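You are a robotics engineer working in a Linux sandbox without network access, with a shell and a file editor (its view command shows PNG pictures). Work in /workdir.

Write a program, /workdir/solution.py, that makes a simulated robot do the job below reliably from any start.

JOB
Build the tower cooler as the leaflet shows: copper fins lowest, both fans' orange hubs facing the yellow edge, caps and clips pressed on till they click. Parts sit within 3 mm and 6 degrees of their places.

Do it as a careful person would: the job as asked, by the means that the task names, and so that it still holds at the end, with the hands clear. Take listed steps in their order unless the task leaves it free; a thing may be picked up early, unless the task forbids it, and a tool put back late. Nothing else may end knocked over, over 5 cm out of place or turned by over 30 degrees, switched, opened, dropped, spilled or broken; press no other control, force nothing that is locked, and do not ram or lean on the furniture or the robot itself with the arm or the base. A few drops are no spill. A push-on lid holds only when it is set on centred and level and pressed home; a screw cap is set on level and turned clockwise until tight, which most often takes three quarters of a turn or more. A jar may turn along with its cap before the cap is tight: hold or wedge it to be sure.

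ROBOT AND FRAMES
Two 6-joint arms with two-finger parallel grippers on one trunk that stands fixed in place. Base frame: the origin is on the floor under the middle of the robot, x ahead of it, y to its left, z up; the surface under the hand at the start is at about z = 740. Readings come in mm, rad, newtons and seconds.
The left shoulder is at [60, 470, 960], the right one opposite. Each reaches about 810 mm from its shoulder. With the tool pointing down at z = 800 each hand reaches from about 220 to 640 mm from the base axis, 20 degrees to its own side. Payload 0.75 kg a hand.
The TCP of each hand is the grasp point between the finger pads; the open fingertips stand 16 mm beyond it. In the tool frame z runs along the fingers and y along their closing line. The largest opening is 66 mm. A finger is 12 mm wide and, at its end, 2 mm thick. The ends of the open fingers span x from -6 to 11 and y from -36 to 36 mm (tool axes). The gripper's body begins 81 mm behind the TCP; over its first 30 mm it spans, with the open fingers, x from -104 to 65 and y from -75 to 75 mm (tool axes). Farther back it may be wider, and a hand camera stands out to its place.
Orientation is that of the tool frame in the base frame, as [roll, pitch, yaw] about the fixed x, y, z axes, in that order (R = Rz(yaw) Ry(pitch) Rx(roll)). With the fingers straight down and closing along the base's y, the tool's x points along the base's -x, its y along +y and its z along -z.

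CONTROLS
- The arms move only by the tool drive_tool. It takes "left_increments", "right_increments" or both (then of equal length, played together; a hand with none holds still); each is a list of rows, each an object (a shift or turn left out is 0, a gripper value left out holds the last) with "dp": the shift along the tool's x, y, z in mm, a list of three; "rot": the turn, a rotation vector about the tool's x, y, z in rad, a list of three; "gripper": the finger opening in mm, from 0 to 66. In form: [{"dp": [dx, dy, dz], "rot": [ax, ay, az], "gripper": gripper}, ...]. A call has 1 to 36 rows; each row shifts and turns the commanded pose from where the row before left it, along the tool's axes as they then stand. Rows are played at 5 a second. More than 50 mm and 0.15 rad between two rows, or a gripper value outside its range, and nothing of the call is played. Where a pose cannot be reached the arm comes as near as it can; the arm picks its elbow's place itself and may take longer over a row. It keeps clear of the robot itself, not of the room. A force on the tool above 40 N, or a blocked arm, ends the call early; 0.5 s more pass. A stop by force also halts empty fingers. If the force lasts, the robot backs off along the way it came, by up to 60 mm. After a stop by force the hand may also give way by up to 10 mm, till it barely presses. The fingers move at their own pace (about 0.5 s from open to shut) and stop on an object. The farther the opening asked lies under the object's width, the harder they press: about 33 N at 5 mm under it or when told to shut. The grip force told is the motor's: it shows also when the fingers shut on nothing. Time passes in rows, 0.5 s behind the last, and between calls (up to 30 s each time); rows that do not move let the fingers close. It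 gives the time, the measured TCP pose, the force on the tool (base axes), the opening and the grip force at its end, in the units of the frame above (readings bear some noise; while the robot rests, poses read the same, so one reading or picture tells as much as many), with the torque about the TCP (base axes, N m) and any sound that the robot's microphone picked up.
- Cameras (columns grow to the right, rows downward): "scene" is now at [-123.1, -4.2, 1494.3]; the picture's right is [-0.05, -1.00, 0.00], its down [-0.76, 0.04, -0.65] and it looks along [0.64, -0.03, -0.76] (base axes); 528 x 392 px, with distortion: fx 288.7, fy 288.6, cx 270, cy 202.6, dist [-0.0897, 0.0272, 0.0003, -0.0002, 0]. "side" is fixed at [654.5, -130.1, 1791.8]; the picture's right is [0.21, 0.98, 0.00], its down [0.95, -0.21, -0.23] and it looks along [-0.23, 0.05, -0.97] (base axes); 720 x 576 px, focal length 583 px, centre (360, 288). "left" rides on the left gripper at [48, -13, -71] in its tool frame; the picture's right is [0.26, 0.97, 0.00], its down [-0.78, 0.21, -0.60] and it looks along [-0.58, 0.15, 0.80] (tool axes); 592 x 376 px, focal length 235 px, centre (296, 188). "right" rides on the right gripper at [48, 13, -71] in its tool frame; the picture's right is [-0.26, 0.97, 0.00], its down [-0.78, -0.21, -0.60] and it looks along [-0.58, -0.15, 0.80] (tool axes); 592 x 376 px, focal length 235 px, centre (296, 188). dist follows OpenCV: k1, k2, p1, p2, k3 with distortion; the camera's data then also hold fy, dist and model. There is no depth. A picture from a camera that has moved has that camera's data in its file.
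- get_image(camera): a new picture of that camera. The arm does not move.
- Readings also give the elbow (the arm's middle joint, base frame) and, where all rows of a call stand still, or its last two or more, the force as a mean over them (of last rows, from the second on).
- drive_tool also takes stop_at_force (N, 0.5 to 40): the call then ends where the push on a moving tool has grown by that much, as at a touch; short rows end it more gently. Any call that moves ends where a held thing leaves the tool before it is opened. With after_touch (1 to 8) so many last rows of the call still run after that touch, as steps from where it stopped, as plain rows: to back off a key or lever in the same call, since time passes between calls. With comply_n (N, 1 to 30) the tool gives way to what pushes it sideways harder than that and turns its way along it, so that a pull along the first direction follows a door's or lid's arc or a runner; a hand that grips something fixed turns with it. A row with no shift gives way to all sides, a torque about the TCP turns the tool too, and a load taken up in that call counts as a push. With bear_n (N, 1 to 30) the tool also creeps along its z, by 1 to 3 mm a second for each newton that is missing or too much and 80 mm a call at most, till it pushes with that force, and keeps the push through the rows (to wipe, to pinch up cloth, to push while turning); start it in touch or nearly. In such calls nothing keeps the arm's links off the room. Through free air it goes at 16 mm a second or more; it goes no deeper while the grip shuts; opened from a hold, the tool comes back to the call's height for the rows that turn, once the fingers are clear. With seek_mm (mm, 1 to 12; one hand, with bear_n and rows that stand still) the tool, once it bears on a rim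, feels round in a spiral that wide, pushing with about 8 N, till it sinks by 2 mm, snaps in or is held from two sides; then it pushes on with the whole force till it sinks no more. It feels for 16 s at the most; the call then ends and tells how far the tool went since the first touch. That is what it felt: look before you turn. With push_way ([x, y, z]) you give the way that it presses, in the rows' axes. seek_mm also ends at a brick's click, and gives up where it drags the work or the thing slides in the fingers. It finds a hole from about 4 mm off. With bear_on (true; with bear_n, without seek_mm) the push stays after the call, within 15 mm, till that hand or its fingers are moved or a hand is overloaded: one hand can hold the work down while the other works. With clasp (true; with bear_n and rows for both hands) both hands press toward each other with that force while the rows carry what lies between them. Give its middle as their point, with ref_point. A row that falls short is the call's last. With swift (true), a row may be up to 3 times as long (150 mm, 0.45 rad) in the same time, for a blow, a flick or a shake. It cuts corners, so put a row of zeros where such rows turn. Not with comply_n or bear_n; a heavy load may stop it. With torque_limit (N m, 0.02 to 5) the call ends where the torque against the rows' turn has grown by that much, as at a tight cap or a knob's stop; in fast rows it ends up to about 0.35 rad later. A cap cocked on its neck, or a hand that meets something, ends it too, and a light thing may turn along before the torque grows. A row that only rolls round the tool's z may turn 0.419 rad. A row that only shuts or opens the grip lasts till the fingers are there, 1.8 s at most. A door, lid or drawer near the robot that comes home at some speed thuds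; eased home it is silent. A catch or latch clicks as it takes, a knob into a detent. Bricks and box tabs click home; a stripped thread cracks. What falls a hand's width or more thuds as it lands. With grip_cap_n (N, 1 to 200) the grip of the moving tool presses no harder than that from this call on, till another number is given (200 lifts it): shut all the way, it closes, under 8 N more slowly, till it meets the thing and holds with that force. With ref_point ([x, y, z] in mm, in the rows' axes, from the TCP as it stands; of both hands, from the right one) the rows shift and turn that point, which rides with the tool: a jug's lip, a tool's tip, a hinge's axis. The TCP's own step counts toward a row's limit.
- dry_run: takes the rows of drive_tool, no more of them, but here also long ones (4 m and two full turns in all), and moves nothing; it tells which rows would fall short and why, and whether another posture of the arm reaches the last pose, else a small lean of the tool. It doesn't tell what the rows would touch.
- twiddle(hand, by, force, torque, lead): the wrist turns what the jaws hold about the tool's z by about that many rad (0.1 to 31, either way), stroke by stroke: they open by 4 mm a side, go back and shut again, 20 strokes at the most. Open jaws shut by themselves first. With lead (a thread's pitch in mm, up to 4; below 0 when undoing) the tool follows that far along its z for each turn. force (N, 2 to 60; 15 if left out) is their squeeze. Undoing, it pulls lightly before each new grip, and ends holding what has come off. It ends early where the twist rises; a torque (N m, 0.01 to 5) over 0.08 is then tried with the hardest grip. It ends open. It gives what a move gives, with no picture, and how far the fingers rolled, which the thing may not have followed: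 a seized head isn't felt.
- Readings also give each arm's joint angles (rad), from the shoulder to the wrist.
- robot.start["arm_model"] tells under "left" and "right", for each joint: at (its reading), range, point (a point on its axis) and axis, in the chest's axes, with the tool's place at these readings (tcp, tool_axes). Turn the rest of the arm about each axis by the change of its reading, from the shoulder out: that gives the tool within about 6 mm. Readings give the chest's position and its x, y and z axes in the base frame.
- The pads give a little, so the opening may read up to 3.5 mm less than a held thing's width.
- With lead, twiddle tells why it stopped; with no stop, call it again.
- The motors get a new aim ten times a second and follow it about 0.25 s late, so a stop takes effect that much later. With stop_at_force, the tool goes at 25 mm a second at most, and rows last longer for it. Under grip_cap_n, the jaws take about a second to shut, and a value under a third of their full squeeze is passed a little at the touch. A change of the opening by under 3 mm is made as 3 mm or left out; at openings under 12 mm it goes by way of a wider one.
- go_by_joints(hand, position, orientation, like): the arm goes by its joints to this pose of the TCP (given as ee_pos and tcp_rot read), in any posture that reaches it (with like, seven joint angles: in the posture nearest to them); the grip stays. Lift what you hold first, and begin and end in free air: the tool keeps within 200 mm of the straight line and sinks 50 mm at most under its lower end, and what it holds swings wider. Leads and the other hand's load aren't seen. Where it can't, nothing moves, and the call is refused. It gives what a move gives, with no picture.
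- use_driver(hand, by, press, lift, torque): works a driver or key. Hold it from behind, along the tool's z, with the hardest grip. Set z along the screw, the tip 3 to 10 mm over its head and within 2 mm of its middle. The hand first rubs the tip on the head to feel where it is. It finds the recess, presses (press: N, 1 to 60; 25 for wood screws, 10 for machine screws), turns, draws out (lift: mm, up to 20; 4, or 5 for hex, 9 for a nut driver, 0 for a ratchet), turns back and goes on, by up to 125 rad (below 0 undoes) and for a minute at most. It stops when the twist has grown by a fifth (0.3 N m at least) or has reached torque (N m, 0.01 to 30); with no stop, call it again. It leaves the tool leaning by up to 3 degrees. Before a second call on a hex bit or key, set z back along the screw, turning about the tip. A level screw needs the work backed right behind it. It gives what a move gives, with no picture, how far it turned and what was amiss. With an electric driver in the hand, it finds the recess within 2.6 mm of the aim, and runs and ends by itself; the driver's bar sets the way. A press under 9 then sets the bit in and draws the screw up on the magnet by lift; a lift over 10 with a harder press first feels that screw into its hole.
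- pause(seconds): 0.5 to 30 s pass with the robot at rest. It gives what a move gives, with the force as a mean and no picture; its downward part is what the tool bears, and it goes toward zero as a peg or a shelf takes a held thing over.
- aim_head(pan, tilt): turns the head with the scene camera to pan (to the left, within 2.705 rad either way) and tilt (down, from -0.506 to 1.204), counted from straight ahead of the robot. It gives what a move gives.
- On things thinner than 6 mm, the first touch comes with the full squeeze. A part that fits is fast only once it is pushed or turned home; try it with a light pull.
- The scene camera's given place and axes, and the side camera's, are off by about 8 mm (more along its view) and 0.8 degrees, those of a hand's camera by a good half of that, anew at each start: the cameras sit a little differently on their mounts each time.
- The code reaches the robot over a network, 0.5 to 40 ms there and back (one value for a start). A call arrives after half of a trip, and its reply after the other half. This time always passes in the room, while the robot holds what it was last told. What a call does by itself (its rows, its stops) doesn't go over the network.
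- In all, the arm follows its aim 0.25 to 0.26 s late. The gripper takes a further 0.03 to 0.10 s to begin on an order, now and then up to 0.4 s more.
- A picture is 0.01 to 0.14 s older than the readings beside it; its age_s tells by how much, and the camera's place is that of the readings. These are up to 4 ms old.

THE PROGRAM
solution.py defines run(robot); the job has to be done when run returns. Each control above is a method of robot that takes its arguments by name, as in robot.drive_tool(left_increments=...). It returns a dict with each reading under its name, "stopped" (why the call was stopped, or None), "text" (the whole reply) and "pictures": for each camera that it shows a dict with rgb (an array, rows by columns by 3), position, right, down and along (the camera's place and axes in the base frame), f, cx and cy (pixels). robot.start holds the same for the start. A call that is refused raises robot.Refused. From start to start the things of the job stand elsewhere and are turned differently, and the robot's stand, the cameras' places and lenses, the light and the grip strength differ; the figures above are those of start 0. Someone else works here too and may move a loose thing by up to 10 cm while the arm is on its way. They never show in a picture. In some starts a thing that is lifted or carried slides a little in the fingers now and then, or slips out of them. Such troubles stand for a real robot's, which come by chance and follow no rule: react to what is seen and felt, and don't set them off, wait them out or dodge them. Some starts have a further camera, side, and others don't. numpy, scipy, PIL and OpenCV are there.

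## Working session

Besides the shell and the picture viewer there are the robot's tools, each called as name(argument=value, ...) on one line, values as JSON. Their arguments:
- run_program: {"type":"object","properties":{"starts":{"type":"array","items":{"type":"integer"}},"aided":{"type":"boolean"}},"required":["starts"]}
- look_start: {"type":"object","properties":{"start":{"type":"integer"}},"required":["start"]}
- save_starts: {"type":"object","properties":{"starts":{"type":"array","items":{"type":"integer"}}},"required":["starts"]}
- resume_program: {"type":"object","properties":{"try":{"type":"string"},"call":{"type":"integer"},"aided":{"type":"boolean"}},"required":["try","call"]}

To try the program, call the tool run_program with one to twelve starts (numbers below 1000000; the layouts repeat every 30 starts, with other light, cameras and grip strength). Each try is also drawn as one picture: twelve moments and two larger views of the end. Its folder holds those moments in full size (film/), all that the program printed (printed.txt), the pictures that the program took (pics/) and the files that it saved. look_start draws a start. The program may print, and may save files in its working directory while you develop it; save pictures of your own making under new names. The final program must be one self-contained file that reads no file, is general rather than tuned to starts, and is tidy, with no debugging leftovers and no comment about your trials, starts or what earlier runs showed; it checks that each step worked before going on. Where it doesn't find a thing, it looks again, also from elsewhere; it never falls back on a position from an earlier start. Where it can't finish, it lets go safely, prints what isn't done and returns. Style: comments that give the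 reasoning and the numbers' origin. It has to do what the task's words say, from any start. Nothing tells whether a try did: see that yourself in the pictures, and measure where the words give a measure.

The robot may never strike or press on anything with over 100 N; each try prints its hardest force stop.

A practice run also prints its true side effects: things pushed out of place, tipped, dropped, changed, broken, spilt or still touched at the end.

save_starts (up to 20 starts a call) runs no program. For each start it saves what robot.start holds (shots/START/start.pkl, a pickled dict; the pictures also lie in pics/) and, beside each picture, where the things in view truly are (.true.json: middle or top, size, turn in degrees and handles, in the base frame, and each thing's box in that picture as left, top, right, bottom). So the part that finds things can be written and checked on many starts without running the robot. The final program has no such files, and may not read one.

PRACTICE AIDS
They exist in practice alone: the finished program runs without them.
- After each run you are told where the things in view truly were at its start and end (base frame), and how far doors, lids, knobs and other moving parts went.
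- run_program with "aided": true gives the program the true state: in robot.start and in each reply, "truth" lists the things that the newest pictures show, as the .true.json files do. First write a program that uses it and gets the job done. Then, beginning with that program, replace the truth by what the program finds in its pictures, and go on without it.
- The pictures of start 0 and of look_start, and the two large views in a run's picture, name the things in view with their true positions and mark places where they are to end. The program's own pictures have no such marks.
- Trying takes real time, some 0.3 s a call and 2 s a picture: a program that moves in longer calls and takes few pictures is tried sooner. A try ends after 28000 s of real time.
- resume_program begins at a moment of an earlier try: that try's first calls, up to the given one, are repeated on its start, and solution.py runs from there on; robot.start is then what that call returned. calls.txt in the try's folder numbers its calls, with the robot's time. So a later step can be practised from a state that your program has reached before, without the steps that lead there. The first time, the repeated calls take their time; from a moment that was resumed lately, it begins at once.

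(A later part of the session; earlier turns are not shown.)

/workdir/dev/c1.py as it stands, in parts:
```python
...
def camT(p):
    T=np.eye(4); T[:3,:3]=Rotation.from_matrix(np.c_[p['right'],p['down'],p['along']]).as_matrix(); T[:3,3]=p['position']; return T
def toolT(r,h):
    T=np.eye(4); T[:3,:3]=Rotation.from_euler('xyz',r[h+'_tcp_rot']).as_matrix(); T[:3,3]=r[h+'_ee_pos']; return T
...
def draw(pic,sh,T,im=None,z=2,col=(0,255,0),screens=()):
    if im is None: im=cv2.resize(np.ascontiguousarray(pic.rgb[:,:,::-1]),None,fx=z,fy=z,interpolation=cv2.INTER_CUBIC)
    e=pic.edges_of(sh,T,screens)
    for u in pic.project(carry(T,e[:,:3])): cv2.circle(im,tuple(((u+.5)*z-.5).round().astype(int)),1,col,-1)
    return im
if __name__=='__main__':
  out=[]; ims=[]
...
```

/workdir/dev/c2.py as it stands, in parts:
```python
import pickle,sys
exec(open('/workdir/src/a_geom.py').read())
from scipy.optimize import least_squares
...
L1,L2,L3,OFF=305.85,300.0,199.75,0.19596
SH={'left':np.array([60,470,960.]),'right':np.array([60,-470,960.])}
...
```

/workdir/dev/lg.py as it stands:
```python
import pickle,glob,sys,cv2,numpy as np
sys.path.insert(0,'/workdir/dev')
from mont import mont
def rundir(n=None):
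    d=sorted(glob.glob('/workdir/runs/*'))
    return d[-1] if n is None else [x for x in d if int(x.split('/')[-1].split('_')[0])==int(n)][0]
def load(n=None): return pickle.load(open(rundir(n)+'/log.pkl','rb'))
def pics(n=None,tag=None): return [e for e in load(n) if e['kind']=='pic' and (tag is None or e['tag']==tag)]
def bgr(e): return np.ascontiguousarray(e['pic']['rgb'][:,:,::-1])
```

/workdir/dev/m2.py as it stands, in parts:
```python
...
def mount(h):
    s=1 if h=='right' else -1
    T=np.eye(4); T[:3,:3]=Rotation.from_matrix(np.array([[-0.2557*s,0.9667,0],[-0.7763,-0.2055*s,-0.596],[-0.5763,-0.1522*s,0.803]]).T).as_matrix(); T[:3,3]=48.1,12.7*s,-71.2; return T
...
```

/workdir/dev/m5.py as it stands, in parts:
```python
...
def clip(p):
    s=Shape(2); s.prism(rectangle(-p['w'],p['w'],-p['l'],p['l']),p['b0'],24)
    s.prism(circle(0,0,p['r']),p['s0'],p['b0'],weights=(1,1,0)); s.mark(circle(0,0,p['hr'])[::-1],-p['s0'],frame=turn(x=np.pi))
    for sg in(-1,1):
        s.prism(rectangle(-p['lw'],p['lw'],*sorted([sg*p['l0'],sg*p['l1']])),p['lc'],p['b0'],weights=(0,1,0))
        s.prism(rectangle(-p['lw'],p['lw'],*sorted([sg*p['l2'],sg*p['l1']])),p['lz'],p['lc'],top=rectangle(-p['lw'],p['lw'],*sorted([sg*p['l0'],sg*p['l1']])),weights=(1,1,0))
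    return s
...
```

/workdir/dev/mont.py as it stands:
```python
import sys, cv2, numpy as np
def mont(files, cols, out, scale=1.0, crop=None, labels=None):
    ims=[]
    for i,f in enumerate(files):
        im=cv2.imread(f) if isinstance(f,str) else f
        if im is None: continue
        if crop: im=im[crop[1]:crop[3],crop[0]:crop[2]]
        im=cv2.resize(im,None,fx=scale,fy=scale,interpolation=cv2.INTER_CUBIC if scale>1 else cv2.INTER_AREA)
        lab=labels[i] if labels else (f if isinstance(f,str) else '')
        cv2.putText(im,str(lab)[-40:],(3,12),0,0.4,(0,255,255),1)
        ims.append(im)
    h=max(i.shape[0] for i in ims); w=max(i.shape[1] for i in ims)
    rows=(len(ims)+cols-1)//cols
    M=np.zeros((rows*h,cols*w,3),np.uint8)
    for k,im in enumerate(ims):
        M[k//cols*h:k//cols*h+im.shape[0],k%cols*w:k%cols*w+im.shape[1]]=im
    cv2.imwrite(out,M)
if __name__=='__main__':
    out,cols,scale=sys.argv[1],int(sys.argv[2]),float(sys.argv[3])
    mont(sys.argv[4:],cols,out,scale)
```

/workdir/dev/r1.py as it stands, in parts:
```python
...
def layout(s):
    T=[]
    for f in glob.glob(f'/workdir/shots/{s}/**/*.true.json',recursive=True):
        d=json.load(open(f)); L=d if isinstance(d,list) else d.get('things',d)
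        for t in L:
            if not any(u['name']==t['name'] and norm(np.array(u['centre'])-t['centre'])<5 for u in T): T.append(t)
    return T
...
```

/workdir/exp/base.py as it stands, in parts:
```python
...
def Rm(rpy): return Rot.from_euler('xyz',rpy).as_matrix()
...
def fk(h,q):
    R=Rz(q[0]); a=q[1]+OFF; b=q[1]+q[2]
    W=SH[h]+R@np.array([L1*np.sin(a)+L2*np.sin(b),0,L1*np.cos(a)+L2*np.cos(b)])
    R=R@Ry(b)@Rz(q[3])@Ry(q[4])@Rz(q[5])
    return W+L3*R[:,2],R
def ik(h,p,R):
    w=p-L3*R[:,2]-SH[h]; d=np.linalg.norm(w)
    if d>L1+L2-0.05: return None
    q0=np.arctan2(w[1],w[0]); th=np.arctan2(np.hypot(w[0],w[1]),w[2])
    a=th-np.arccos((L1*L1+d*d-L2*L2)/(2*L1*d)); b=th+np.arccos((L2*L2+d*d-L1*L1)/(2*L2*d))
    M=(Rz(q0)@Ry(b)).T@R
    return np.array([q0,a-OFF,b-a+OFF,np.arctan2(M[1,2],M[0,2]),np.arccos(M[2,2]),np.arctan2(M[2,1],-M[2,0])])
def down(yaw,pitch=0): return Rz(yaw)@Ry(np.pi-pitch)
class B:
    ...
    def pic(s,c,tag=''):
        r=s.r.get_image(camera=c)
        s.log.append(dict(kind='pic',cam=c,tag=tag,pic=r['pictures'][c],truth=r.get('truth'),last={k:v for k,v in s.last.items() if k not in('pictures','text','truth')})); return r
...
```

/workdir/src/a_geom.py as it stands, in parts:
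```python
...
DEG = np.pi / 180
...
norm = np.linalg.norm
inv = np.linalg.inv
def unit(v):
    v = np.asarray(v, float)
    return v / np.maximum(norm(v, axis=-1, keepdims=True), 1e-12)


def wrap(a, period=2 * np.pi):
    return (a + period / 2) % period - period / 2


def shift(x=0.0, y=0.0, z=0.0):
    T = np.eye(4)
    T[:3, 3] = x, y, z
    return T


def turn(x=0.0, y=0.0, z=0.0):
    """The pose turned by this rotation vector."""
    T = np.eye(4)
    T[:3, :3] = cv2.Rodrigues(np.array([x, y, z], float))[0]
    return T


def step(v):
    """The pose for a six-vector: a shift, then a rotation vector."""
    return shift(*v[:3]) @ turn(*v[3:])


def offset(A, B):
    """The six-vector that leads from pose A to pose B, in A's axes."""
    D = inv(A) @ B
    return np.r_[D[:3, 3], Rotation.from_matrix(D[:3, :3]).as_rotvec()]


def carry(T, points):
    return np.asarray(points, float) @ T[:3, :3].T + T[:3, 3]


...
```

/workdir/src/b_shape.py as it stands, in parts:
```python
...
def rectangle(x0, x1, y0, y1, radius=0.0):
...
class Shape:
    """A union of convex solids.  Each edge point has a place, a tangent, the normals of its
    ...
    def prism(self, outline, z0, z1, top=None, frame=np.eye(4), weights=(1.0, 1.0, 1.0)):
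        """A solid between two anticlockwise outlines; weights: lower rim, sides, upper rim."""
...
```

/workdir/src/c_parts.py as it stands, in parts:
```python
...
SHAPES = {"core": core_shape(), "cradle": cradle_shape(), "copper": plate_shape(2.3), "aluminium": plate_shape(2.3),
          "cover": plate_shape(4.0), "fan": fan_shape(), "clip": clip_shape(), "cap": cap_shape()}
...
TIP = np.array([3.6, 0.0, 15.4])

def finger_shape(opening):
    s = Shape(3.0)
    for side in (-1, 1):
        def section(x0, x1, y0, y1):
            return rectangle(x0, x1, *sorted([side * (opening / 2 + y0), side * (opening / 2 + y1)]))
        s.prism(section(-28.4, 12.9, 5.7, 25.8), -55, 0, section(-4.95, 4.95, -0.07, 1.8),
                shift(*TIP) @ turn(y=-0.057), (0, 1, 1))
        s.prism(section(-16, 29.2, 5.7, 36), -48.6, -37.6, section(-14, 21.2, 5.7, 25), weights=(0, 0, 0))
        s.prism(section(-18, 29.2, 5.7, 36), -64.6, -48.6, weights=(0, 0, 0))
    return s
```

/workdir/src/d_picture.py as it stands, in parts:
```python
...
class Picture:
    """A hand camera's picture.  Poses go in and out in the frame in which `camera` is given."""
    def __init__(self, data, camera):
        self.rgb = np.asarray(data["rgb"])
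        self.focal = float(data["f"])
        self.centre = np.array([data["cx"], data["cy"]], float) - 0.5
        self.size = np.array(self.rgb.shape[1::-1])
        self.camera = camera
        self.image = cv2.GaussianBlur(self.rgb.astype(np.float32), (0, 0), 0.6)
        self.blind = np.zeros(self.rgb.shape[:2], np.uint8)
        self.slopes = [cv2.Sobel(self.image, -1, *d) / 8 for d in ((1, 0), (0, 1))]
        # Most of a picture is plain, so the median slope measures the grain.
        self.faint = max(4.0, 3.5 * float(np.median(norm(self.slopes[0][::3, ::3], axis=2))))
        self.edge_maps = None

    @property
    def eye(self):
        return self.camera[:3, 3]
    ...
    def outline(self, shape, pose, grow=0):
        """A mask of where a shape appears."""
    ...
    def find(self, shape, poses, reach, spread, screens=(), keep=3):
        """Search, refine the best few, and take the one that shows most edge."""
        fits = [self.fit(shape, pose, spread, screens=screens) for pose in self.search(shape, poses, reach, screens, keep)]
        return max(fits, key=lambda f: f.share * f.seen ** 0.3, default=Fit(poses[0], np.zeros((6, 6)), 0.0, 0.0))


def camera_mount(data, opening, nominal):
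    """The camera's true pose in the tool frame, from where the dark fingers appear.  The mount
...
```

View /workdir/v/a.png

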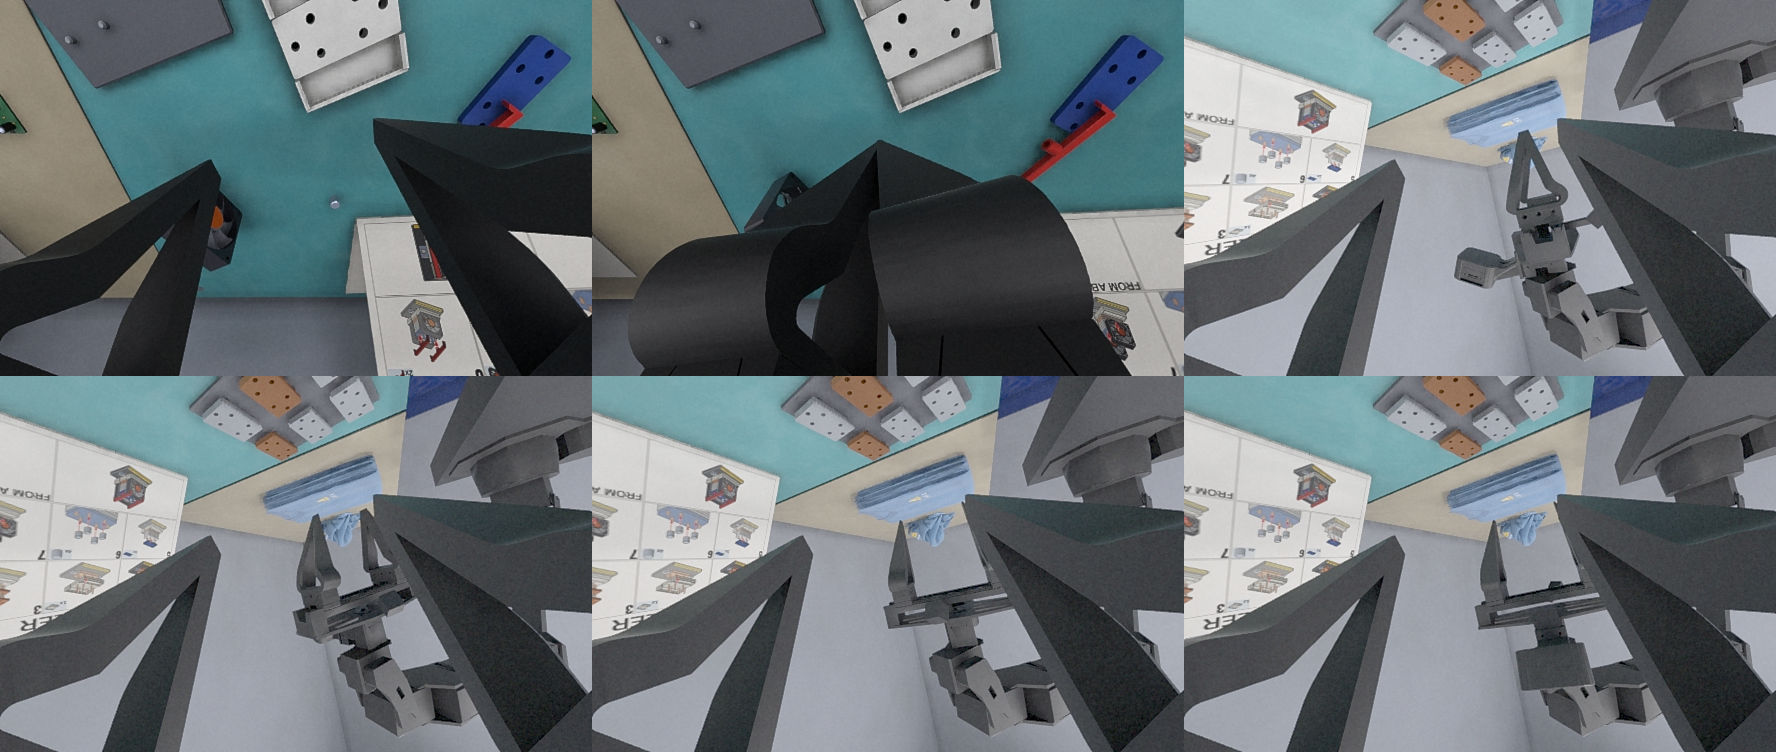

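```bash
cd /workdir && cat > dev/h1.py <<'EOF'
exec(open('/workdir/dev/c1.py').read().split("if __name__")[0])
from lg import pics
P=pics(6); e=P[0]; tool=toolT(e['last'],'right'); mount,_=camera_mount(e['pic'],66,inv(tool)@camT(e['pic']))
S=Shape(4)
S.prism(rectangle(-22,25,-75,75),-112,-81); S.prism(rectangle(-104,-45,-35,35),-130,-85); S.prism(rectangle(38,68,-13-14,-13+14),-100,-68); S.prism(rectangle(-25,25,-25,25),-215,-112)
ims=[]
for i in (52,54,55):
    e=P[i]; tool=toolT(e['last'],'right'); pic=Picture(e['pic'],tool@mount); pic.blind=pic.outline(finger_shape(66),tool,3)
    T=toolT(e['last'],'left')@turn(z=5.7*DEG); F=finger_shape(66)
    f=pic.find(F,[shift(z=dz)@T@turn(y=a) for dz in range(-16,17,4) for a in(-.04,0,.04)],20,(15,15,15,.04,.04,.02))
    print(offset(T,f.pose),f.share)
    im=cv2.resize((255*(pic.rgb[:,:,::-1]/255.)**.55).astype(np.uint8),None,fx=4,fy=4,interpolation=cv2.INTER_CUBIC)
    draw(pic,F,f.pose,im,4); draw(pic,S,f.pose,im,4,(0,0,255)); ims.append(im[480:1400,1040:1720])
mont(ims,3,'/workdir/v/a.png',.85)
EOF
python dev/h1.py
```

```text
[ 6.6  -0.06  3.29 -0.   -0.01 -0.  ] 0.9912436880745052
[ 8.84  8.52  1.78  0.03  0.04 -0.01] 0.787657789897761
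[-8.59 -8.5   2.86 -0.03  0.03 -0.01] 0.8911860918670355
```

View /workdir/v/a.png

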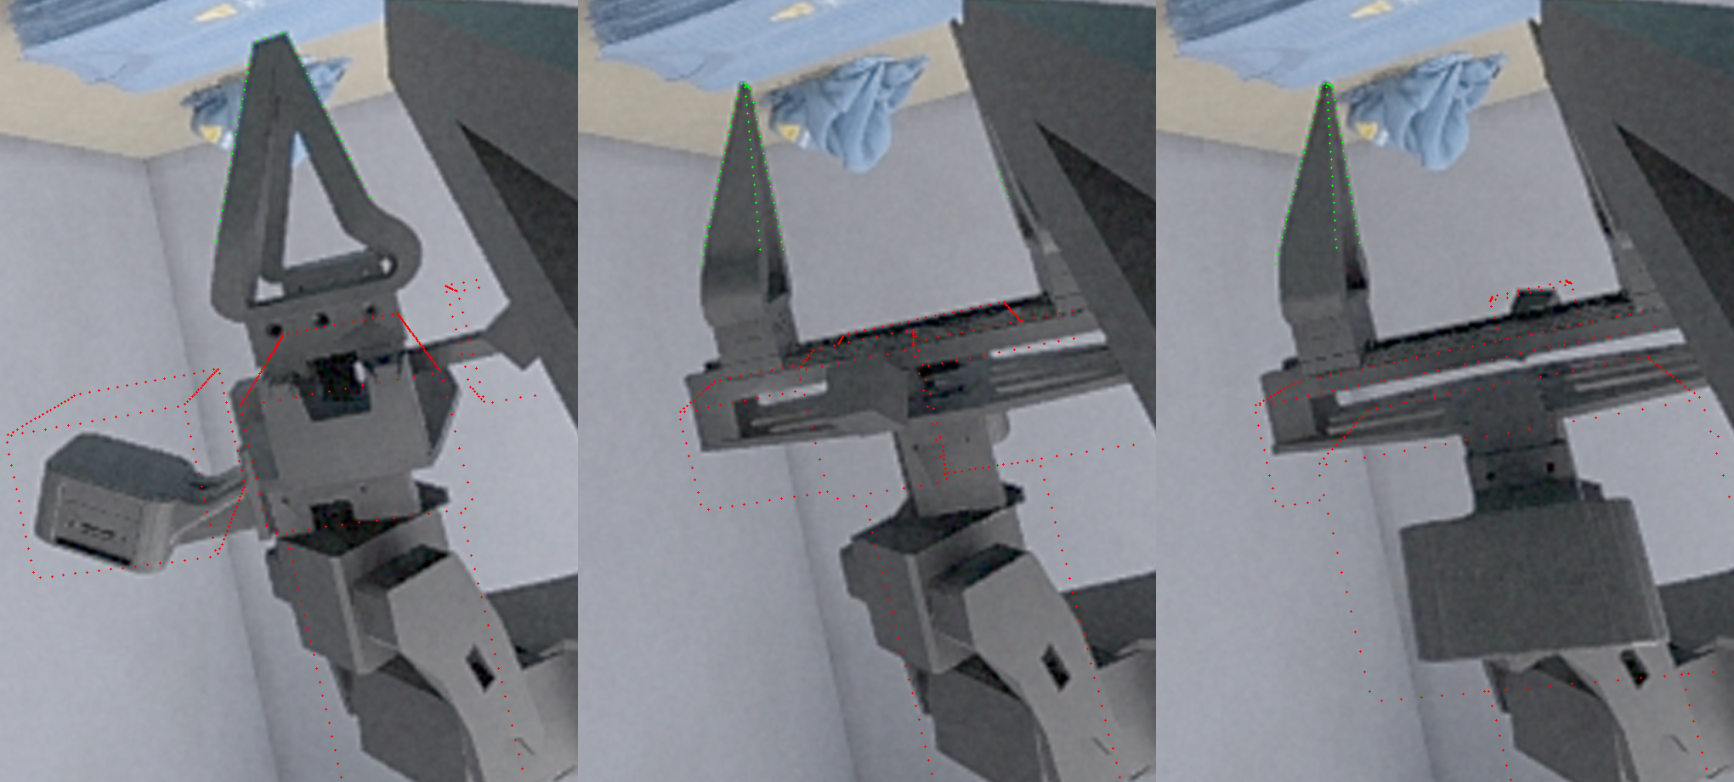

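```bash
cd /workdir
cat > dev/c5.py <<'EOF'
exec(open('/workdir/dev/c2.py').read().split("if __name__")[0])
exec(open('/workdir/exp/base.py').read().split("class B")[0])
D=[]
for st in (0,6,16,24):
    log=pickle.load(open(f'/workdir/runs/007_start{st}/log.pkl','rb'))
    for h in SH:
        s0=[e for e in log if e.get('tag')=='start'][0]['last']; p0=np.array(s0[h+'_ee_pos']); R0=Rm(s0[h+'_tcp_rot'])
        E=[e for e in log if e['kind']=='pic' and e['tag']=='cal' and e['cam']==h]
        D.append((h,p0,R0,[(e['q'],ik(h,np.array(e['last'][h+'_ee_pos']),Rm(e['last'][h+'_tcp_rot'])),e['s']) for e in E]))
def feats(q):
    a,b=q[1]+OFF,q[1]+q[2]; return a,b
def res(x,raw=False):
    r=[]
    for i,(h,p0,R0,E) in enumerate(D):
        Rw=down(0)@R0.T; t=x[20+3*i:23+3*i]
        for q,qr,s in E:
            p,R=fk(h,q); qc=ik(h,Rw@(p-p0)+p0+t,Rw@R)
            if qc is None: r.append(np.zeros(6)); continue
            a,b=feats(qr); out=np.sin(b+qr[4])
            c=np.array([0,x[6]+x[7]*np.sin(a)+x[8]*np.sin(b),x[9]+x[10]*np.sin(b),x[11]*np.sin(qr[5]),x[12]+x[13]*out+x[14]*np.cos(qr[5]),0])
            r.append((qr-qc)*1e3-c+x[:6]*s)
    return np.array(r) if raw else np.r_[np.concatenate(r),x*.02]
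x=least_squares(res,np.zeros(44),loss='soft_l1',f_scale=2).x
print('half',x[:6],'c1',x[6:9],'c2',x[9:11],'c3',x[11],'c4',x[12:15]); print(x[20:].reshape(-1,3)); R=res(x,True); print(R.std(0)); print(R.reshape(8,-1,6).mean(1)); print(R.reshape(8,-1,6).std(1))
EOF
python dev/c5.py
```

```text
half [ 3.46 11.    6.88  2.44  1.54  5.09] c1 [ 5.85 15.53  5.96] c2 [10.74 -2.34] c3 0.5032262479272277 c4 [-1.98  3.9   0.43]
[[ 1.76  0.36 10.96]
 [ 2.37  0.92  6.19]
 [ 1.54  0.33  9.71]
 [ 0.83 -0.73  6.85]
 [ 0.96  1.26  9.53]
 [ 0.48 -0.12  8.24]
 [-0.23  0.06  8.85]
 [ 0.34  0.21  9.6 ]]
[3.01 3.11 5.81 3.56 4.56 4.39]
[[-2.18 -0.48 -0.12  0.16 -0.03  2.32]
 [ 1.24  0.95  1.16 -0.03  1.41 -1.63]
 [-2.64 -0.04  0.21 -0.89  0.46  2.52]
 [ 2.61 -0.51 -0.65 -0.51  0.11 -1.61]
 [-2.48 -0.43 -1.17 -2.19  0.59  2.48]
 [ 1.29 -0.52 -0.02 -1.35 -0.19 -1.77]
 [-0.29 -0.19 -0.05  2.01 -0.81  0.5 ]
 [ 1.   -0.47  0.04  0.18  0.95 -1.28]]
[[ 1.76  2.48  3.71  4.67  3.93  5.14]
 [ 1.81  2.19  4.01  2.77  4.41  3.86]
 [ 2.41  2.07  4.05  3.61  3.25  4.  ]
 [ 2.53  2.69  3.06  3.9   3.63  3.94]
 [ 2.36  3.12  5.58  2.44  3.85  3.68]
 [ 2.03  3.65  6.84  2.56  5.34  3.5 ]
 [ 3.2   3.4   5.59  2.98  4.38  3.6 ]
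 [ 2.28  4.34 10.11  3.37  6.47  3.88]]
```

```bash
cd /workdir && cat > src/e_arm.py <<'EOF'
# ======================================================================================
# The arms.  Link sizes and joint ranges are those of robot.start["arm_model"].
# ======================================================================================
TABLE = 740.0
CRUISE = TABLE + 140    # hands and loads travel above this: the finished tower is 126 high
UPPER_ARM, FOREARM, HAND, ELBOW_BEND = 305.85, 300.0, 199.75, 0.19596
REACH = 598.0           # of the wrist's centre, a little short of the stretched arm
JOINT_AXES = (2, 1, 1, 2, 1, 2)
JOINT_RANGES = np.array([[-2.9, -1.7, 0.1, -2.9, 0.15, -2.9], [2.9, 1.15, 3.0, 2.9, 2.1, 2.9]])
# A joint stands still until its aim is this far ahead of it (measured by coming to the same
# pose from both sides).
PLAY = np.array([3.2, 10.5, 6.4, 2.2, 1.5, 4.8]) * 1e-3


class Trouble(Exception):
    """Something did not go as planned; the step is begun again from what can be seen."""


def pose_from(position, axes):
    T = shift(*position)
    T[:3, :3] = Rotation.from_matrix(axes).as_matrix()
    return T


def camera_pose(data):
    return pose_from(data["position"], np.c_[data["right"], data["down"], data["along"]])


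def pointing_down(yaw, pitch=0.0):
    """The tool's axes when its camera looks toward `yaw` and its tips swing that way by `pitch`."""
    return turn(z=yaw) @ turn(y=np.pi - pitch)


def sag(q):
    """How far the joints hang from their aims under the arm's own weight (measured)."""
    return np.array([0, 6 + 15 * np.sin(q[1] + ELBOW_BEND) + 6 * np.sin(q[1] + q[2]), 8.5, 0, -2, 0]) * 1e-3


def eased(n):
    """n shares of a way, with a soft start and stop."""
    t = np.arange(1, n + 1) / n
    return t * t * (3 - 2 * t)


class Arm:
    """Poses are true ones: `errors` (six joint zeros, a shift of the shoulder and a misfit of the
    hand, all learnt from pictures) stand between them and the joint readings q."""

    def __init__(self, robot, side):
        self.robot, self.side = robot, side
        self.shoulder = np.array([60.0, 470.0 if side == "left" else -470.0, 960.0])
        self.errors = np.zeros(15)
        self.load = None        # the part in the fingers
        self.grasp = None       # that part's pose in the tool frame
        self.read(robot.pause(seconds=0.5))
        self.aim = self.q - sag(self.q)
        data = robot.get_image(camera=side)["pictures"][side]
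        self.told_mount = inv(self.chain(self.q)[-1]) @ camera_pose(data)
        self.mount, self.mount_share = camera_mount(data, self.opening, self.told_mount)

    def read(self, reply):
        self.reply = reply
        axes = Rotation.from_euler("xyz", reply[self.side + "_tcp_rot"]).as_matrix()
        self.q = self.inverse(pose_from(reply[self.side + "_ee_pos"], axes))
        self.opening = reply[self.side + "_gripper_width"]

    # ---- kinematics
    def chain(self, q):
        """The frames of the six joints and of the tool."""
        waist = shift(*self.shoulder) @ turn(z=q[0])
        shoulder = waist @ turn(y=q[1] + ELBOW_BEND)
        elbow = shoulder @ shift(z=UPPER_ARM) @ turn(y=q[2] - ELBOW_BEND)
        forearm = elbow @ turn(z=q[3])
        wrist = forearm @ shift(z=FOREARM) @ turn(y=q[4])
        hand = wrist @ turn(z=q[5])
        return waist, shoulder, elbow, forearm, wrist, hand, hand @ shift(z=HAND)

    def inverse(self, T):
        w = T[:3, 3] - HAND * T[:3, 2] - self.shoulder
        d, waist, rise = norm(w), np.arctan2(w[1], w[0]), np.arctan2(np.hypot(w[0], w[1]), w[2])
        upper = rise - np.arccos(np.clip((UPPER_ARM ** 2 + d * d - FOREARM ** 2) / (2 * UPPER_ARM * d), -1, 1))
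        fore = rise + np.arccos(np.clip((FOREARM ** 2 + d * d - UPPER_ARM ** 2) / (2 * FOREARM * d), -1, 1))
        M = (turn(z=waist) @ turn(y=fore))[:3, :3].T @ T[:3, :3]
        return np.array([waist, upper - ELBOW_BEND, fore - upper + ELBOW_BEND, np.arctan2(M[1, 2], M[0, 2]),
                         np.arccos(np.clip(M[2, 2], -1, 1)), np.arctan2(M[2, 1], -M[2, 0])])

    def pose_at(self, q):
        return shift(*self.errors[6:9]) @ self.chain(q + self.errors[:6])[-1] @ step(self.errors[9:])

    @property
    def pose(self):
        return self.pose_at(self.q)

    def joints_for(self, T):
        return self.inverse(shift(*-self.errors[6:9]) @ T @ inv(step(self.errors[9:]))) - self.errors[:6]

    def stretch(self, T):
        """How far the wrist's centre is from the shoulder at this pose."""
        return norm(T[:3, 3] - HAND * T[:3, 2] - self.shoulder - self.errors[6:9])

    def reaches(self, T, spare=0.0):
        """`spare` is kept in hand for corrections: mm of reach, and a hundredth as many rad."""
        if self.stretch(T) > REACH - spare:
            return False
        q = self.joints_for(T)
        return bool((q > JOINT_RANGES[0] + spare / 100).all() and (q < JOINT_RANGES[1] - spare / 100).all())

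    def drawn_in(self, T):
        """The pose moved level toward the shoulder as far as is needed to reach it."""
        w = T[:3, 3] - HAND * T[:3, 2] - self.shoulder - self.errors[6:9]
        excess = norm(w[:2]) - np.sqrt(max((REACH - 3) ** 2 - w[2] ** 2, 1.0))
        return shift(*-unit(w[:2]) * max(excess, 0.0)) @ T

    # ---- motion
    def drive(self, aims, grip=None, **options):
        """Send joint aims as rows.  A call that ends early leaves the aim unknown."""
        poses = [self.chain(q)[-1] for q in [self.aim] + list(aims)]
        rows = [{"dp": d[:3].tolist(), "rot": d[3:].tolist()} for d in map(offset, poses, poses[1:])]
        if grip is not None:
            rows[0]["gripper"] = float(grip)
        self.aim = aims[-1]
        for i in range(0, len(rows), 36):
            self.read(self.robot.drive_tool(**{self.side + "_increments": rows[i:i + 36]}, **options))
            if self.reply["stopped"]:
                self.aim = self.q - sag(self.q)
                raise Trouble("%s arm stopped: %s" % (self.side, self.reply["stopped"]))

    def follow(self, path, grip=None, free=True):
        """Go through these joint readings.  Each joint is aimed ahead by its play while it moves,
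        and at the middle of its play afterwards, so that it neither lags nor creeps on."""
        lead, aims = np.zeros(6), []
        for before, q in zip([self.q] + path, path):
            lead = np.clip(lead + (q - before) / 1.2e-3, -1, 1)
            aims.append(q - sag(q) + lead * PLAY)
        self.drive(aims + [aims[-1]] * 2 + [path[-1] - sag(path[-1])], grip)
        if free:
            # What is left over in free air shows that the robot's aim isn't quite where we take it to be.
            self.aim = self.aim + np.clip(self.q - path[-1], -0.03, 0.03) * np.where(np.abs(lead) > 0.9, 0.7, 0.3)

    def paced(self, corners, pace):
        """Rows along a chain of joint readings, at most `pace` mm and pace / 320 rad each."""
        corners = np.array(corners)
        poses = [self.chain(q)[-1] for q in corners]
        steps = [max(norm(d[:3]), 320 * norm(d[3:]), 1e-6) for d in map(offset, poses, poses[1:])]
        way = np.r_[0, np.cumsum(steps)]
        n = int(np.ceil(way[-1] / pace))
        speed = np.minimum(1, np.minimum(np.arange(n + 2) + 1, n + 2 - np.arange(n + 2)) / 3) if n > 1 else np.ones(1)
        speed = np.insert(speed, len(speed) // 2, np.ones(max(0, int(np.ceil(way[-1] / pace - speed.sum())))))
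        marks = np.cumsum(speed) / speed.sum() * way[-1]
        return list(np.array([np.interp(marks, way, column) for column in corners.T]).T)

    def straight(self, A, B):
        """Joint readings along the straight way from A to B."""
        d = offset(A, B)
        n = int(max(norm(d[:3]) / 8, norm(d[3:]) / 0.05)) + 1
        return [self.joints_for(self.drawn_in(A @ step(d * k / n))) if k < n else self.joints_for(B) for k in range(1, n + 1)]

    def move(self, *poses, pace=25.0, grip=None, free=True):
        """Go in straight lines through these poses."""
        if not self.reaches(poses[-1], -5):
            raise Trouble("the %s arm cannot reach a pose" % self.side)
        corners = [self.q]
        for A, B in zip((self.pose,) + poses, poses):
            corners += self.straight(A, B)
        if np.abs(np.diff(corners, axis=0)).max() > 0.5:
            raise Trouble("the %s wrist would have to flip" % self.side)
        self.follow(self.paced(corners, pace), grip, free)

    def settle(self, T, within=0.6, tries=4):
        """Correct the hand until its tips are this near to pose T (and turned as exactly)."""
        for _ in range(tries):
            d = offset(T, self.pose)
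            if norm(d[:3]) < within and norm(d[3:]) < within / 70:
                break
            self.move(T, pace=8)

    def set_grip(self, opening):
        self.drive([self.aim] * 4, opening)

    def lowest(self, T):
        """The height of the lowest point of the hand or its load."""
        points = hand_points(self.opening)
        if self.load is not None:
            points = np.vstack([points] + [carry(self.grasp, corners) for _, _, corners in SHAPES[self.load.kind].solids])
        return carry(T, points)[:, 2].min()

    def raised(self, T, floor=CRUISE):
        return self.drawn_in(shift(z=max(0.0, floor - self.lowest(T))) @ T)

    def travel(self, T, grip=None, floor=CRUISE):
        """Rise, swing over by the joints (which keeps the wrist inside its range), and come down."""
        if not self.reaches(T, -5):
            raise Trouble("the %s arm cannot reach a pose" % self.side)
        here = self.pose
        start, end = self.raised(here, floor), self.raised(T, floor)
        q0, q1 = self.joints_for(start), self.joints_for(end)
        over = [self.joints_for(self.raised(self.pose_at(q0 + (q1 - q0) * t), floor)) for t in np.linspace(0, 1, 13)[1:]]
        corners = [self.q] + self.straight(here, start) + over + self.straight(end, T)
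        self.follow(self.paced(corners, 40.0 if self.load is None else 30.0), grip)

    def park(self):
        """Fold up beside the work, where the other arm never comes."""
        rest = shift(270, self.shoulder[1] * 1.1, 960) @ pointing_down(0.0)
        if norm(self.pose[:3, 3] - rest[:3, 3]) > 60:
            self.travel(rest)

    # ---- looking
    def look(self):
        data = self.robot.get_image(camera=self.side)["pictures"][self.side]
        self.q = self.inverse(camera_pose(data) @ inv(self.told_mount))
        picture = Picture(data, self.pose @ self.mount)
        picture.blind = picture.outline(finger_shape(self.opening), self.pose, 3)
        picture.arm, picture.q = self, self.q
        return picture

    def viewpoint(self, target, distance, yaw=None, pitch=0.0, floor=CRUISE):
        """A pose that shows `target` in the clear band above the fingers, as nearly as wished."""
        outward = np.arctan2(*(np.asarray(target[:2]) - self.shoulder[:2])[::-1])
        ray = self.mount[:3, :3] @ unit([0.0, -0.46, 1.0])
        for more in np.arange(0, 60, 5) * DEG:
            for share in (1.0, 0.6, 0.3, 0.0):
                T = pointing_down(outward + share * wrap((outward if yaw is None else yaw) - outward), pitch + more)
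                sight = T[:3, :3] @ ray
                T[:3, 3] = target - distance * sight - T[:3, :3] @ self.mount[:3, 3]
                T[:3, 3] += sight * max(0.0, floor - self.lowest(T)) / sight[2]
                if self.reaches(T, 3):
                    return T
        return None
EOF
python - <<'EOF'
s=open('/workdir/src/c_parts.py').read()
s=s.replace('def finger_shape(opening):\n    s = Shape(3.0)','''def finger_shape(opening):
    return fingers_at(round(2 * opening) / 2)


@functools.lru_cache(None)
def fingers_at(opening):
    s = Shape(3.0)''')
s=s.rstrip()+'''


def box_points(x0, x1, y0, y1, z0, z1):
    """Points about 10 mm apart on a box's faces."""
    ticks = [np.linspace(a, b, int((b - a) / 10) + 2) for a, b in ((x0, x1), (y0, y1), (z0, z1))]
    grid = np.stack(np.meshgrid(*ticks), -1).reshape(-1, 3)
    return grid[((grid == (x0, y0, z0)) | (grid == (x1, y1, z1))).any(1)]


# Behind the fingers: the rail, a pad on one side, the camera on the other, and the wrist.
HAND_BODY = np.vstack([box_points(-30, 28, -75, 75, -102, -78), box_points(-104, -40, -26, 26, -130, -86),
                       box_points(30, 68, -26, 26, -92, -64), box_points(-32, 32, -32, 32, -230, -110)])


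def finger_points(opening):
    """Points on the fingers, closest together near the tips."""
    up = np.array([0, 2, 4, 7, 10, 14, 19, 25, 33, 44, 55, 66, 80, 93])[:, None, None]
    x = np.interp(up, (0, 55, 64, 80, 93), (-1.4, -22, -22, -22, -22)), np.interp(up, (0, 50, 64, 80), (8.6, 19, 29, 29))
    y = np.interp(up, (0, 55), (0, 5.7)), np.interp(up, (0, 55, 64), (1.9, 25.8, 30))
    grid = np.broadcast_arrays(x[0] + (x[1] - x[0]) * np.linspace(0, 1, 4)[:, None],
                               opening / 2 + y[0] + (y[1] - y[0]) * np.array([0, 1]), TIP[2] - up)
    points = np.stack(grid, -1).reshape(-1, 3)
    return np.vstack([points, points * (1, -1, 1)])


def hand_points(opening):
    return np.vstack([finger_points(opening), HAND_BODY])

'''
open('/workdir/src/c_parts.py','w').write(s)
s=open('/workdir/src/a_geom.py').read()
open('/workdir/src/a_geom.py','w').write('import functools\n\n'+s)
s=open('/workdir/src/d_picture.py').read().replace("        self.edge_maps = None\n\n    @property","        self.edge_maps = None\n        self.arm = self.q = None    # who took it, and at which joint readings\n\n    @property")
open('/workdir/src/d_picture.py','w').write(s)
EOF
cat > exp/logger.py <<'EOF'

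# ---------------- dev logger
import pickle, time, traceback
np.set_printoptions(precision=2, suppress=True, linewidth=200)
class Logged:
    def __init__(s, r): s.r = r; s.start = r.start; s.Refused = r.Refused; s.log = []; s.truth = r.start.get('truth'); s.n = 0
    def __getattr__(s, name):
        f = getattr(s.r, name)
        def call(**kw):
            out = f(**kw); s.n += 1
            e = dict(name=name, kw=kw, out={k: v for k, v in out.items() if k != 'pictures'}, n=s.n)
            if out.get('truth'): s.truth = out['truth']
            e['out']['pictures'] = {c: {**p, 'rgb': cv2.imencode('.png', np.asarray(p['rgb']))[1].tobytes()} for c, p in (out.get('pictures') or {}).items()}
            s.log.append(e); return out
        return call
    def save(s): pickle.dump(s.log, open('log.pkl', 'wb'))
EOF
cat > exp/e6.py <<'EOF'
def run(robot):
    r=Logged(robot)
    try:
        arms={s:Arm(r,s) for s in('left','right')}
        plan={'right':[(x,-110,None) for x in(290,400,510,620,720)]+[(x,-420,None) for x in(720,620,510,400,290)]+[(400,-250,1.6),(560,-300,-1.2)],
              'left':[(x,210,None) for x in(290,400,510,620)]+[(420,120,-2.2),(430,250,1.0)]}
        for side,other in(('right','left'),('left','right')):
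            arms[other].park(); a=arms[side]
            for x,y,yaw in plan[side]:
                T=a.viewpoint(np.array([x,y,TABLE]),290,(0.26 if side=='left' else -0.26) if yaw is None else yaw)
                if T is None: print('none',x,y); continue
                a.travel(T,grip=0); a.look(); d=offset(T,a.pose); print(side,x,y,T[:3,3].round(0),d[:3].round(1),(d[3:]*1e3).round(0))
        a=arms['right']; arms['left'].park(); T=shift(350,-30,900)@pointing_down(1.0); a.travel(T); rng=np.random.default_rng(0); E=[]
        for i in range(12):
            T=shift(*rng.normal(0,[2,2,4] if i%2 else [20,20,20]))@T; T=a.drawn_in(T); T[2,3]=max(T[2,3],890); e=[]
            for k in range(3): a.move(T,pace=10); e.append(offset(T,a.pose)[:3])
            E.append(np.concatenate(e))
        print(np.array(E).round(1))
    except Exception: traceback.print_exc()
    r.save()
EOF
cat src/[a-e]_*.py exp/logger.py exp/e6.py > solution.py; python -c "exec(open('solution.py').read()); print(hand_points(20).shape)"
```

```text
(1340, 3)
```

run_program(starts=[2], aided=true)

```text
start 2: the program ran to its end; ended at 128 s after 80 calls; force stops 0; side effects: none; picture: runs/008_start2/film.png
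truly, at the start (base frame, mm): cooler core middle [501.0, 58.0, 796.0], turned 112.0 degrees; fan cradle middle [476.0, -90.0, 751.0], turned -92.0 degrees; copper fin pack middle [491.0, 247.0, 759.0], turned -83.0 degrees; copper fin pack middle [552.0, 363.0, 759.0], turned -83.0 degrees; aluminium fin pack middle [403.0, 345.0, 759.0], turned -83.0 degrees; aluminium fin pack middle [565.0, 256.0, 759.0], turned -83.0 degrees; aluminium fin pack middle [416.0, 238.0, 759.0], turned -83.0 degrees; aluminium fin pack middle [478.0, 354.0, 759.0], turned -83.0 degrees; top cover middle [671.0, -101.0, 744.0], turned 107.0 degrees; cooler fan middle [551.0, -282.0, 780.0], turned 92.0 degrees; cooler fan middle [327.0, -76.0, 780.0], turned 156.0 degrees; pipe cap middle [279.0, 77.0, 746.0], turned -111.0 degrees; pipe cap middle [335.0, -256.0, 746.0], turned 106.0 degrees; pipe cap middle [345.0, -206.0, 746.0], turned 73.0 degrees; pipe cap middle [614.0, -88.0, 746.0], turned 170.0 degrees; fan clip middle [681.0, -242.0, 746.0], turned -162.0 degrees
truly, at the end (base frame, mm): cooler core middle [501.0, 58.0, 796.0], turned 112.0 degrees; fan cradle middle [476.0, -90.0, 751.0], turned -92.0 degrees; copper fin pack middle [491.0, 247.0, 759.0], turned -83.0 degrees; copper fin pack middle [552.0, 363.0, 759.0], turned -83.0 degrees; aluminium fin pack middle [403.0, 345.0, 759.0], turned -83.0 degrees; aluminium fin pack middle [565.0, 256.0, 759.0], turned -83.0 degrees; aluminium fin pack middle [416.0, 238.0, 759.0], turned -83.0 degrees; aluminium fin pack middle [478.0, 354.0, 759.0], turned -83.0 degrees; top cover middle [671.0, -101.0, 744.0], turned 107.0 degrees; cooler fan middle [551.0, -282.0, 780.0], turned 92.0 degrees; cooler fan middle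 [327.0, -76.0, 780.0], turned 156.0 degrees; pipe cap middle [279.0, 77.0, 746.0], turned -111.0 degrees; pipe cap middle [335.0, -256.0, 746.0], turned 106.0 degrees; pipe cap middle [345.0, -206.0, 746.0], turned 73.0 degrees; pipe cap middle [614.0, -88.0, 746.0], turned 170.0 degrees; fan clip middle [681.0, -242.0, 746.0], turned -162.0 degrees
right 290 -110 [ 270. -102.  958.] [-0.3  1.4 -2.6] [-5.  1. -0.]
right 400 -110 [ 380. -102.  958.] [ 0.2 -2.7  1.5] [ 5. -1.  2.]
right 510 -110 [ 489. -110.  958.] [ 1.4  1.2 -2. ] [-0.  0.  2.]
right 620 -110 [ 543. -113.  945.] [-0.3 -0.1  1.9] [ 5. -2. -2.]
right 720 -110 [ 612. -137.  928.] [-0.6  2.8 -0.7] [-3.  2. -1.]
right 720 -420 [ 646. -398.  945.] [ 0.5 -1.9  6.5] [ 0.  4. -1.]
right 620 -420 [ 600. -412.  958.] [1.  0.9 0.5] [ 2.  3. -3.]
right 510 -420 [ 490. -412.  958.] [-0.8 -2.   0. ] [-0. -6. -2.]
right 400 -420 [ 380. -412.  958.] [-0.3  2.9 -1.6] [-2. -9.  2.]
right 290 -420 [ 270. -412.  958.] [-0.4 -1.7 -1.7] [-4. -5. -1.]
right 400 -250 [ 398. -271.  958.] [0.4 1.4 4.9] [-9.  4. -3.]
right 560 -300 [ 555. -279.  958.] [ 1.2 -0.6 -2.7] [ 0. -4. -4.]
left 290 210 [282. 204. 961.] [-1.4 -1.6  3.7] [-5.  6. -2.]
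left 400 210 [392. 204. 961.] [1.  0.5 2. ] [-1.  3.  5.]
left 510 210 [502. 204. 961.] [ 1.5  1.9 -0.8] [-5.  5. -2.]
left 620 210 [575. 195. 956.] [-2.6 -0.2  0.3] [ 7. -3. -4.]
left 420 120 [423. 130. 961.] [ 0.8 -1.1  0.5] [ 6. -0. -3.]
left 430 250 [428. 240. 961.] [ 1.7 -0.6  0.3] [-1. -2.  2.]
[[-1.2 -0.1 -0.5 -1.3 -1.2  0.3  0.2  0.7  0.9]
 [ 1.2  0.1  3.2 -1.9  0.4  1.4  2.2  0.1 -1.3]
 [-1.  -0.4 -3.4  0.2 -0.1 -3.1 -1.  -0.4  3.2]
 [-0.1 -0.1  5.7  0.4  0.1 -1.3  1.2 -0.1 -4.1]
 [-0.6 -0.4  5.8  0.2 -0.   1.  -0.4  0.6 -0.1]
 [-0.6 -1.  -0.3  0.3 -0.4 -1.2  1.6 -0.3 -1.1]
 [-0.4 -1.1 -3.5  0.6 -0.7 -1.4 -0.9  1.  -0.7]
 [-1.   2.4 -1.3 -0.2  0.7  1.2 -1.3 -0.5 -1.6]
 [ 2.6  0.   0.7  0.3 -0.3  1.2 -0.3 -0.3  1.2]
 [-0.1 -1.3  1.9 -0.8 -0.8  1.2 -2.3 -0.8  0.9]
 [ 2.6  0.3  0.5  0.2 -0.4 -3.3 -0.2  1.2 -3. ]
 [ 0.4  1.1  0.6 -1.8  0.4  0.5  0.3  0.2  0.4]]
```

```bash
cd /workdir && cat exp/e2.py | head -60; head -c 3000 runs/004_start0/printed.txt; python - <<'EOF'
import pickle
L=pickle.load(open('/workdir/runs/008_start2/log.pkl','rb'))
print(L[-1]['out']['text'])
EOF
```

```text
def run(robot):
    b=B(robot); h='right'
    for hh in SH: print(ik(hh,*b.pose(hh)),b.q(hh))
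    b.joint('left',[350,400,1000],down(0))
    b.joint(h,[380,-120,900],down(0.7))
    for i in range(3): b.play(h,[b.cmd[h]])
    p0,R0=b.cmd[h]
    for ax in (2,0,1):
        print('axis',ax)
        for v in [2,4,6,8,10,12,14,16,14,12,10,8,6,4,2,0,-2,-4,-6,-8,0]:
            d=np.zeros(3); d[ax]=v
            b.play(h,[(p0+d,R0)],say=False)
            p1,R1=b.pose(h)
            print(v,(p1-p0).round(1),np.degrees(logR(R1@R0.T)).round(2),'dq',(1000*(ik(h,p1,R1)-ik(h,*b.cmd[h]))).round(1),b.last[h+'_force'])
    b.save()
[-0.95  0.48  1.05  0.    1.64 -0.94] [-0.95  0.48  1.05 -0.    1.64 -0.94]
[ 0.47 -0.1   1.9  -0.    1.36  0.46] [ 0.47 -0.1   1.9   0.    1.36  0.46]
left cmd [ 350.  400. 1000.] err [ 1.5 -1.7 -2.2] [-0.72  0.29  0.03] None [1.7, -0.8, 0.8] 66.0 
right cmd [ 380. -120.  900.] err [-0.7 -3.1 -0.5] [-0.66  0.12 -0.48] None [-2.8, -3.3, -0.7] 66.0 
right cmd [ 380. -120.  900.] err [-0.3 -2.  -1.1] [-0.66  0.2  -0.42] None [-3.0, -2.6, -0.3] 66.0 
right cmd [ 380. -120.  900.] err [-0.2 -1.9 -1. ] [-0.66  0.2  -0.42] None [-2.3, -3.3, 0.1] 66.0 
right cmd [ 380. -120.  900.] err [-0.1 -1.8 -1. ] [-0.66  0.2  -0.42] None [-3.3, -3.3, -0.4] 66.0 
axis 2
2 [-0.6 -2.4 -0.9] [-0.8   0.37 -0.42] dq [-0.5  5.9  0.5 -4.9  8.4  8.4] [-2.9, -2.5, -0.6]
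4 [-0.6 -2.6  0.3] [-0.97  0.39 -0.42] dq [-0.1  7.7  0.2 -6.6  9.1  9.4] [-3.3, -2.5, 0.2]
6 [-0.7 -2.7  1.2] [-1.04  0.48 -0.42] dq [-0.2  9.8  0.7 -6.4  8.5  9.1] [-2.2, -2.2, -1.0]
8 [-1.  -3.1  1.6] [-1.15  0.61 -0.42] dq [-0.5 11.8  3.  -5.9  7.2  8.7] [-1.8, -1.8, -0.4]
10 [-1.2 -3.2  2.3] [-1.26  0.74 -0.42] dq [-0.5 14.4  3.2 -5.5  7.3  8.5] [-1.6, -1.0, -1.4]
12 [-1.  -2.9  3.5] [-1.26  0.74 -0.3 ] dq [-0.3 16.4  2.7 -5.5  5.8  6.6] [-2.1, -1.3, -1.1]
14 [-0.9 -3.1  4.6] [-1.38  0.79 -0.3 ] dq [-0.5 18.4  2.6 -6.3  6.1  6.7] [-0.4, -1.2, -1.6]
16 [-1.3 -3.2  5.3] [-1.57  0.93 -0.3 ] dq [ 0.2 21.3  2.4 -6.7  7.5  7.4] [-0.8, -0.7, -1.5]
14 [-0.7 -2.8  6. ] [-1.41  0.91 -0.3 ] dq [-0.9 19.3 -3.8 -5.  13.4  5.8] [-1.4, -0.9, -1.6]
12 [-0.4 -2.2  6.3] [-1.22  0.69 -0.3 ] dq [-0.2 15.7 -6.  -5.6 14.2  6.8] [-1.4, -1.1, -1.2]
10 [ 1.  -0.7  6.5] [-0.8   0.37 -0.31] dq [ -0.6  14.1 -11.1  -4.9  11.8   6.2] [0.6, 0.7, 0.1]
8 [ 1.6 -0.1  6.4] [-0.62  0.15 -0.31] dq [ -0.4  11.6 -13.7  -5.6  11.9   6.7] [1.3, 0.2, 1.6]
6 [1.9 0.3 6.3] [-0.55  0.06 -0.31] dq [ -0.2   9.9 -17.5  -5.9  15.4   7. ] [0.4, 0.6, 0.8]
4 [2.5 0.8 6.2] [-0.41 -0.19 -0.31] dq [  0.3   7.1 -19.6  -7.6  15.5   8. ] [1.2, 0.9, 0.3]
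2 [2.4 0.6 4.3] [-0.25 -0.21 -0.31] dq [ -0.5   4.7 -16.   -5.8  12.    6.7] [0.3, 0.8, 1.6]
0 [2.6 0.8 3. ] [-0.14 -0.34 -0.31] dq [ -0.4   2.9 -15.4  -6.3  10.3   7. ] [0.9, 0.6, 0.6]
-2 [2.8 0.8 1.9] [-0.14 -0.34 -0.31] dq [ -0.7   2.2 -17.5  -6.3  13.1   6.7] [1.2, 0.8, 1.0]
-4 [ 3.   0.9 -0.2] [-0.14 -0.34 -0.31] dq [ -0.9   3.  -18.4  -6.3  13.2   6.6] [0.4, 0.9, 0.2]
-6 [ 2.7  0.9 -2.5] [-0.17 -0.29 -0.31] dq [ -0.5   3.2 -17.8  -6.2  13.4   7. ] [0.4, 0.1, 0.9]
-8 [ 2.8  0.8 -4.6] [-0.14 -0.34 -0.31] dq [ -0.7   2.6 -16.4  -6.3  11.6   6.8] [0.6, -0.1, 1.1]
0 [ 0.3 -1.7 -4.7] [-0.89  0.3  -0.31] dq [-0.1 11.9 -3.2 -7.   6.4  7.6] [-0.8, -1.3, -1.1]
axis 0
2 [ 0.1 -1.9 -4.4] [-0.97  0.39 -0.19] dq [ 2.9  7.4  3.2 -6.7  6.4  8.5] [-2.9, -3.1, -1.0]
4 [ 1.6 -1.1 -2.5] [-0.81  0.29 -0.08] dq [ 4.6  4.   2.2 -6.2  7.7  8. ] [-3.3, -2.8, 0.6]
6 [ 4.  -1.4 -1.1] [-0.66  0.2  -0.02] dq [ 3.3  0.5  3.2 -5.6  7.1  5.5] [-3.7, -3.0, -0.5]
8 [ 5.7 -1.3 -0.8] [-0.66  0.2  -0.02] dq [ 3.9 -0.3  3.4 -5.6  7.6  6. ] [-clock: 127.9
left_ee_pos: [270.1, 518.4, 960.4]
left_tcp_rot: [-3.136, 0.004, -3.136]
left_force: [-0.1, -0.3, -0.6]
left_torque: [-0.04, 0.01, -0.01]
left_gripper_width: 0.0
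left_grasp_force: 21.3
left_joint angles: [-0.23, -0.421, 0.0, 2.325, 0.005, 1.237, -0.229]
left_elbow: [-6.9, 454.1, 1257.9]
right_ee_pos: [336.1, -4.9, 891.0]
right_tcp_rot: [3.139, -0.003, -2.143]
right_force: [0.8, 1.3, 0.8]
right_torque: [-0.01, -0.01, 0.01]
right_gripper_width: 0.0
right_grasp_force: 20.7
right_joint angles: [1.035, 0.738, 0.0, 1.004, 0.003, 1.405, 0.035]
right_elbow: [185.9, -258.9, 1142.0]
right joints allow a turn about the tool's z of: [2.967, -2.967]
chest position: [0.2, -0.0, 960.0]
chest axes: [[1.0, 0.0, 0.0], [0.0, 1.0, 0.0], [0.0, 0.0, 1.0]]
head pan, tilt: [0.075, 1.004]
```

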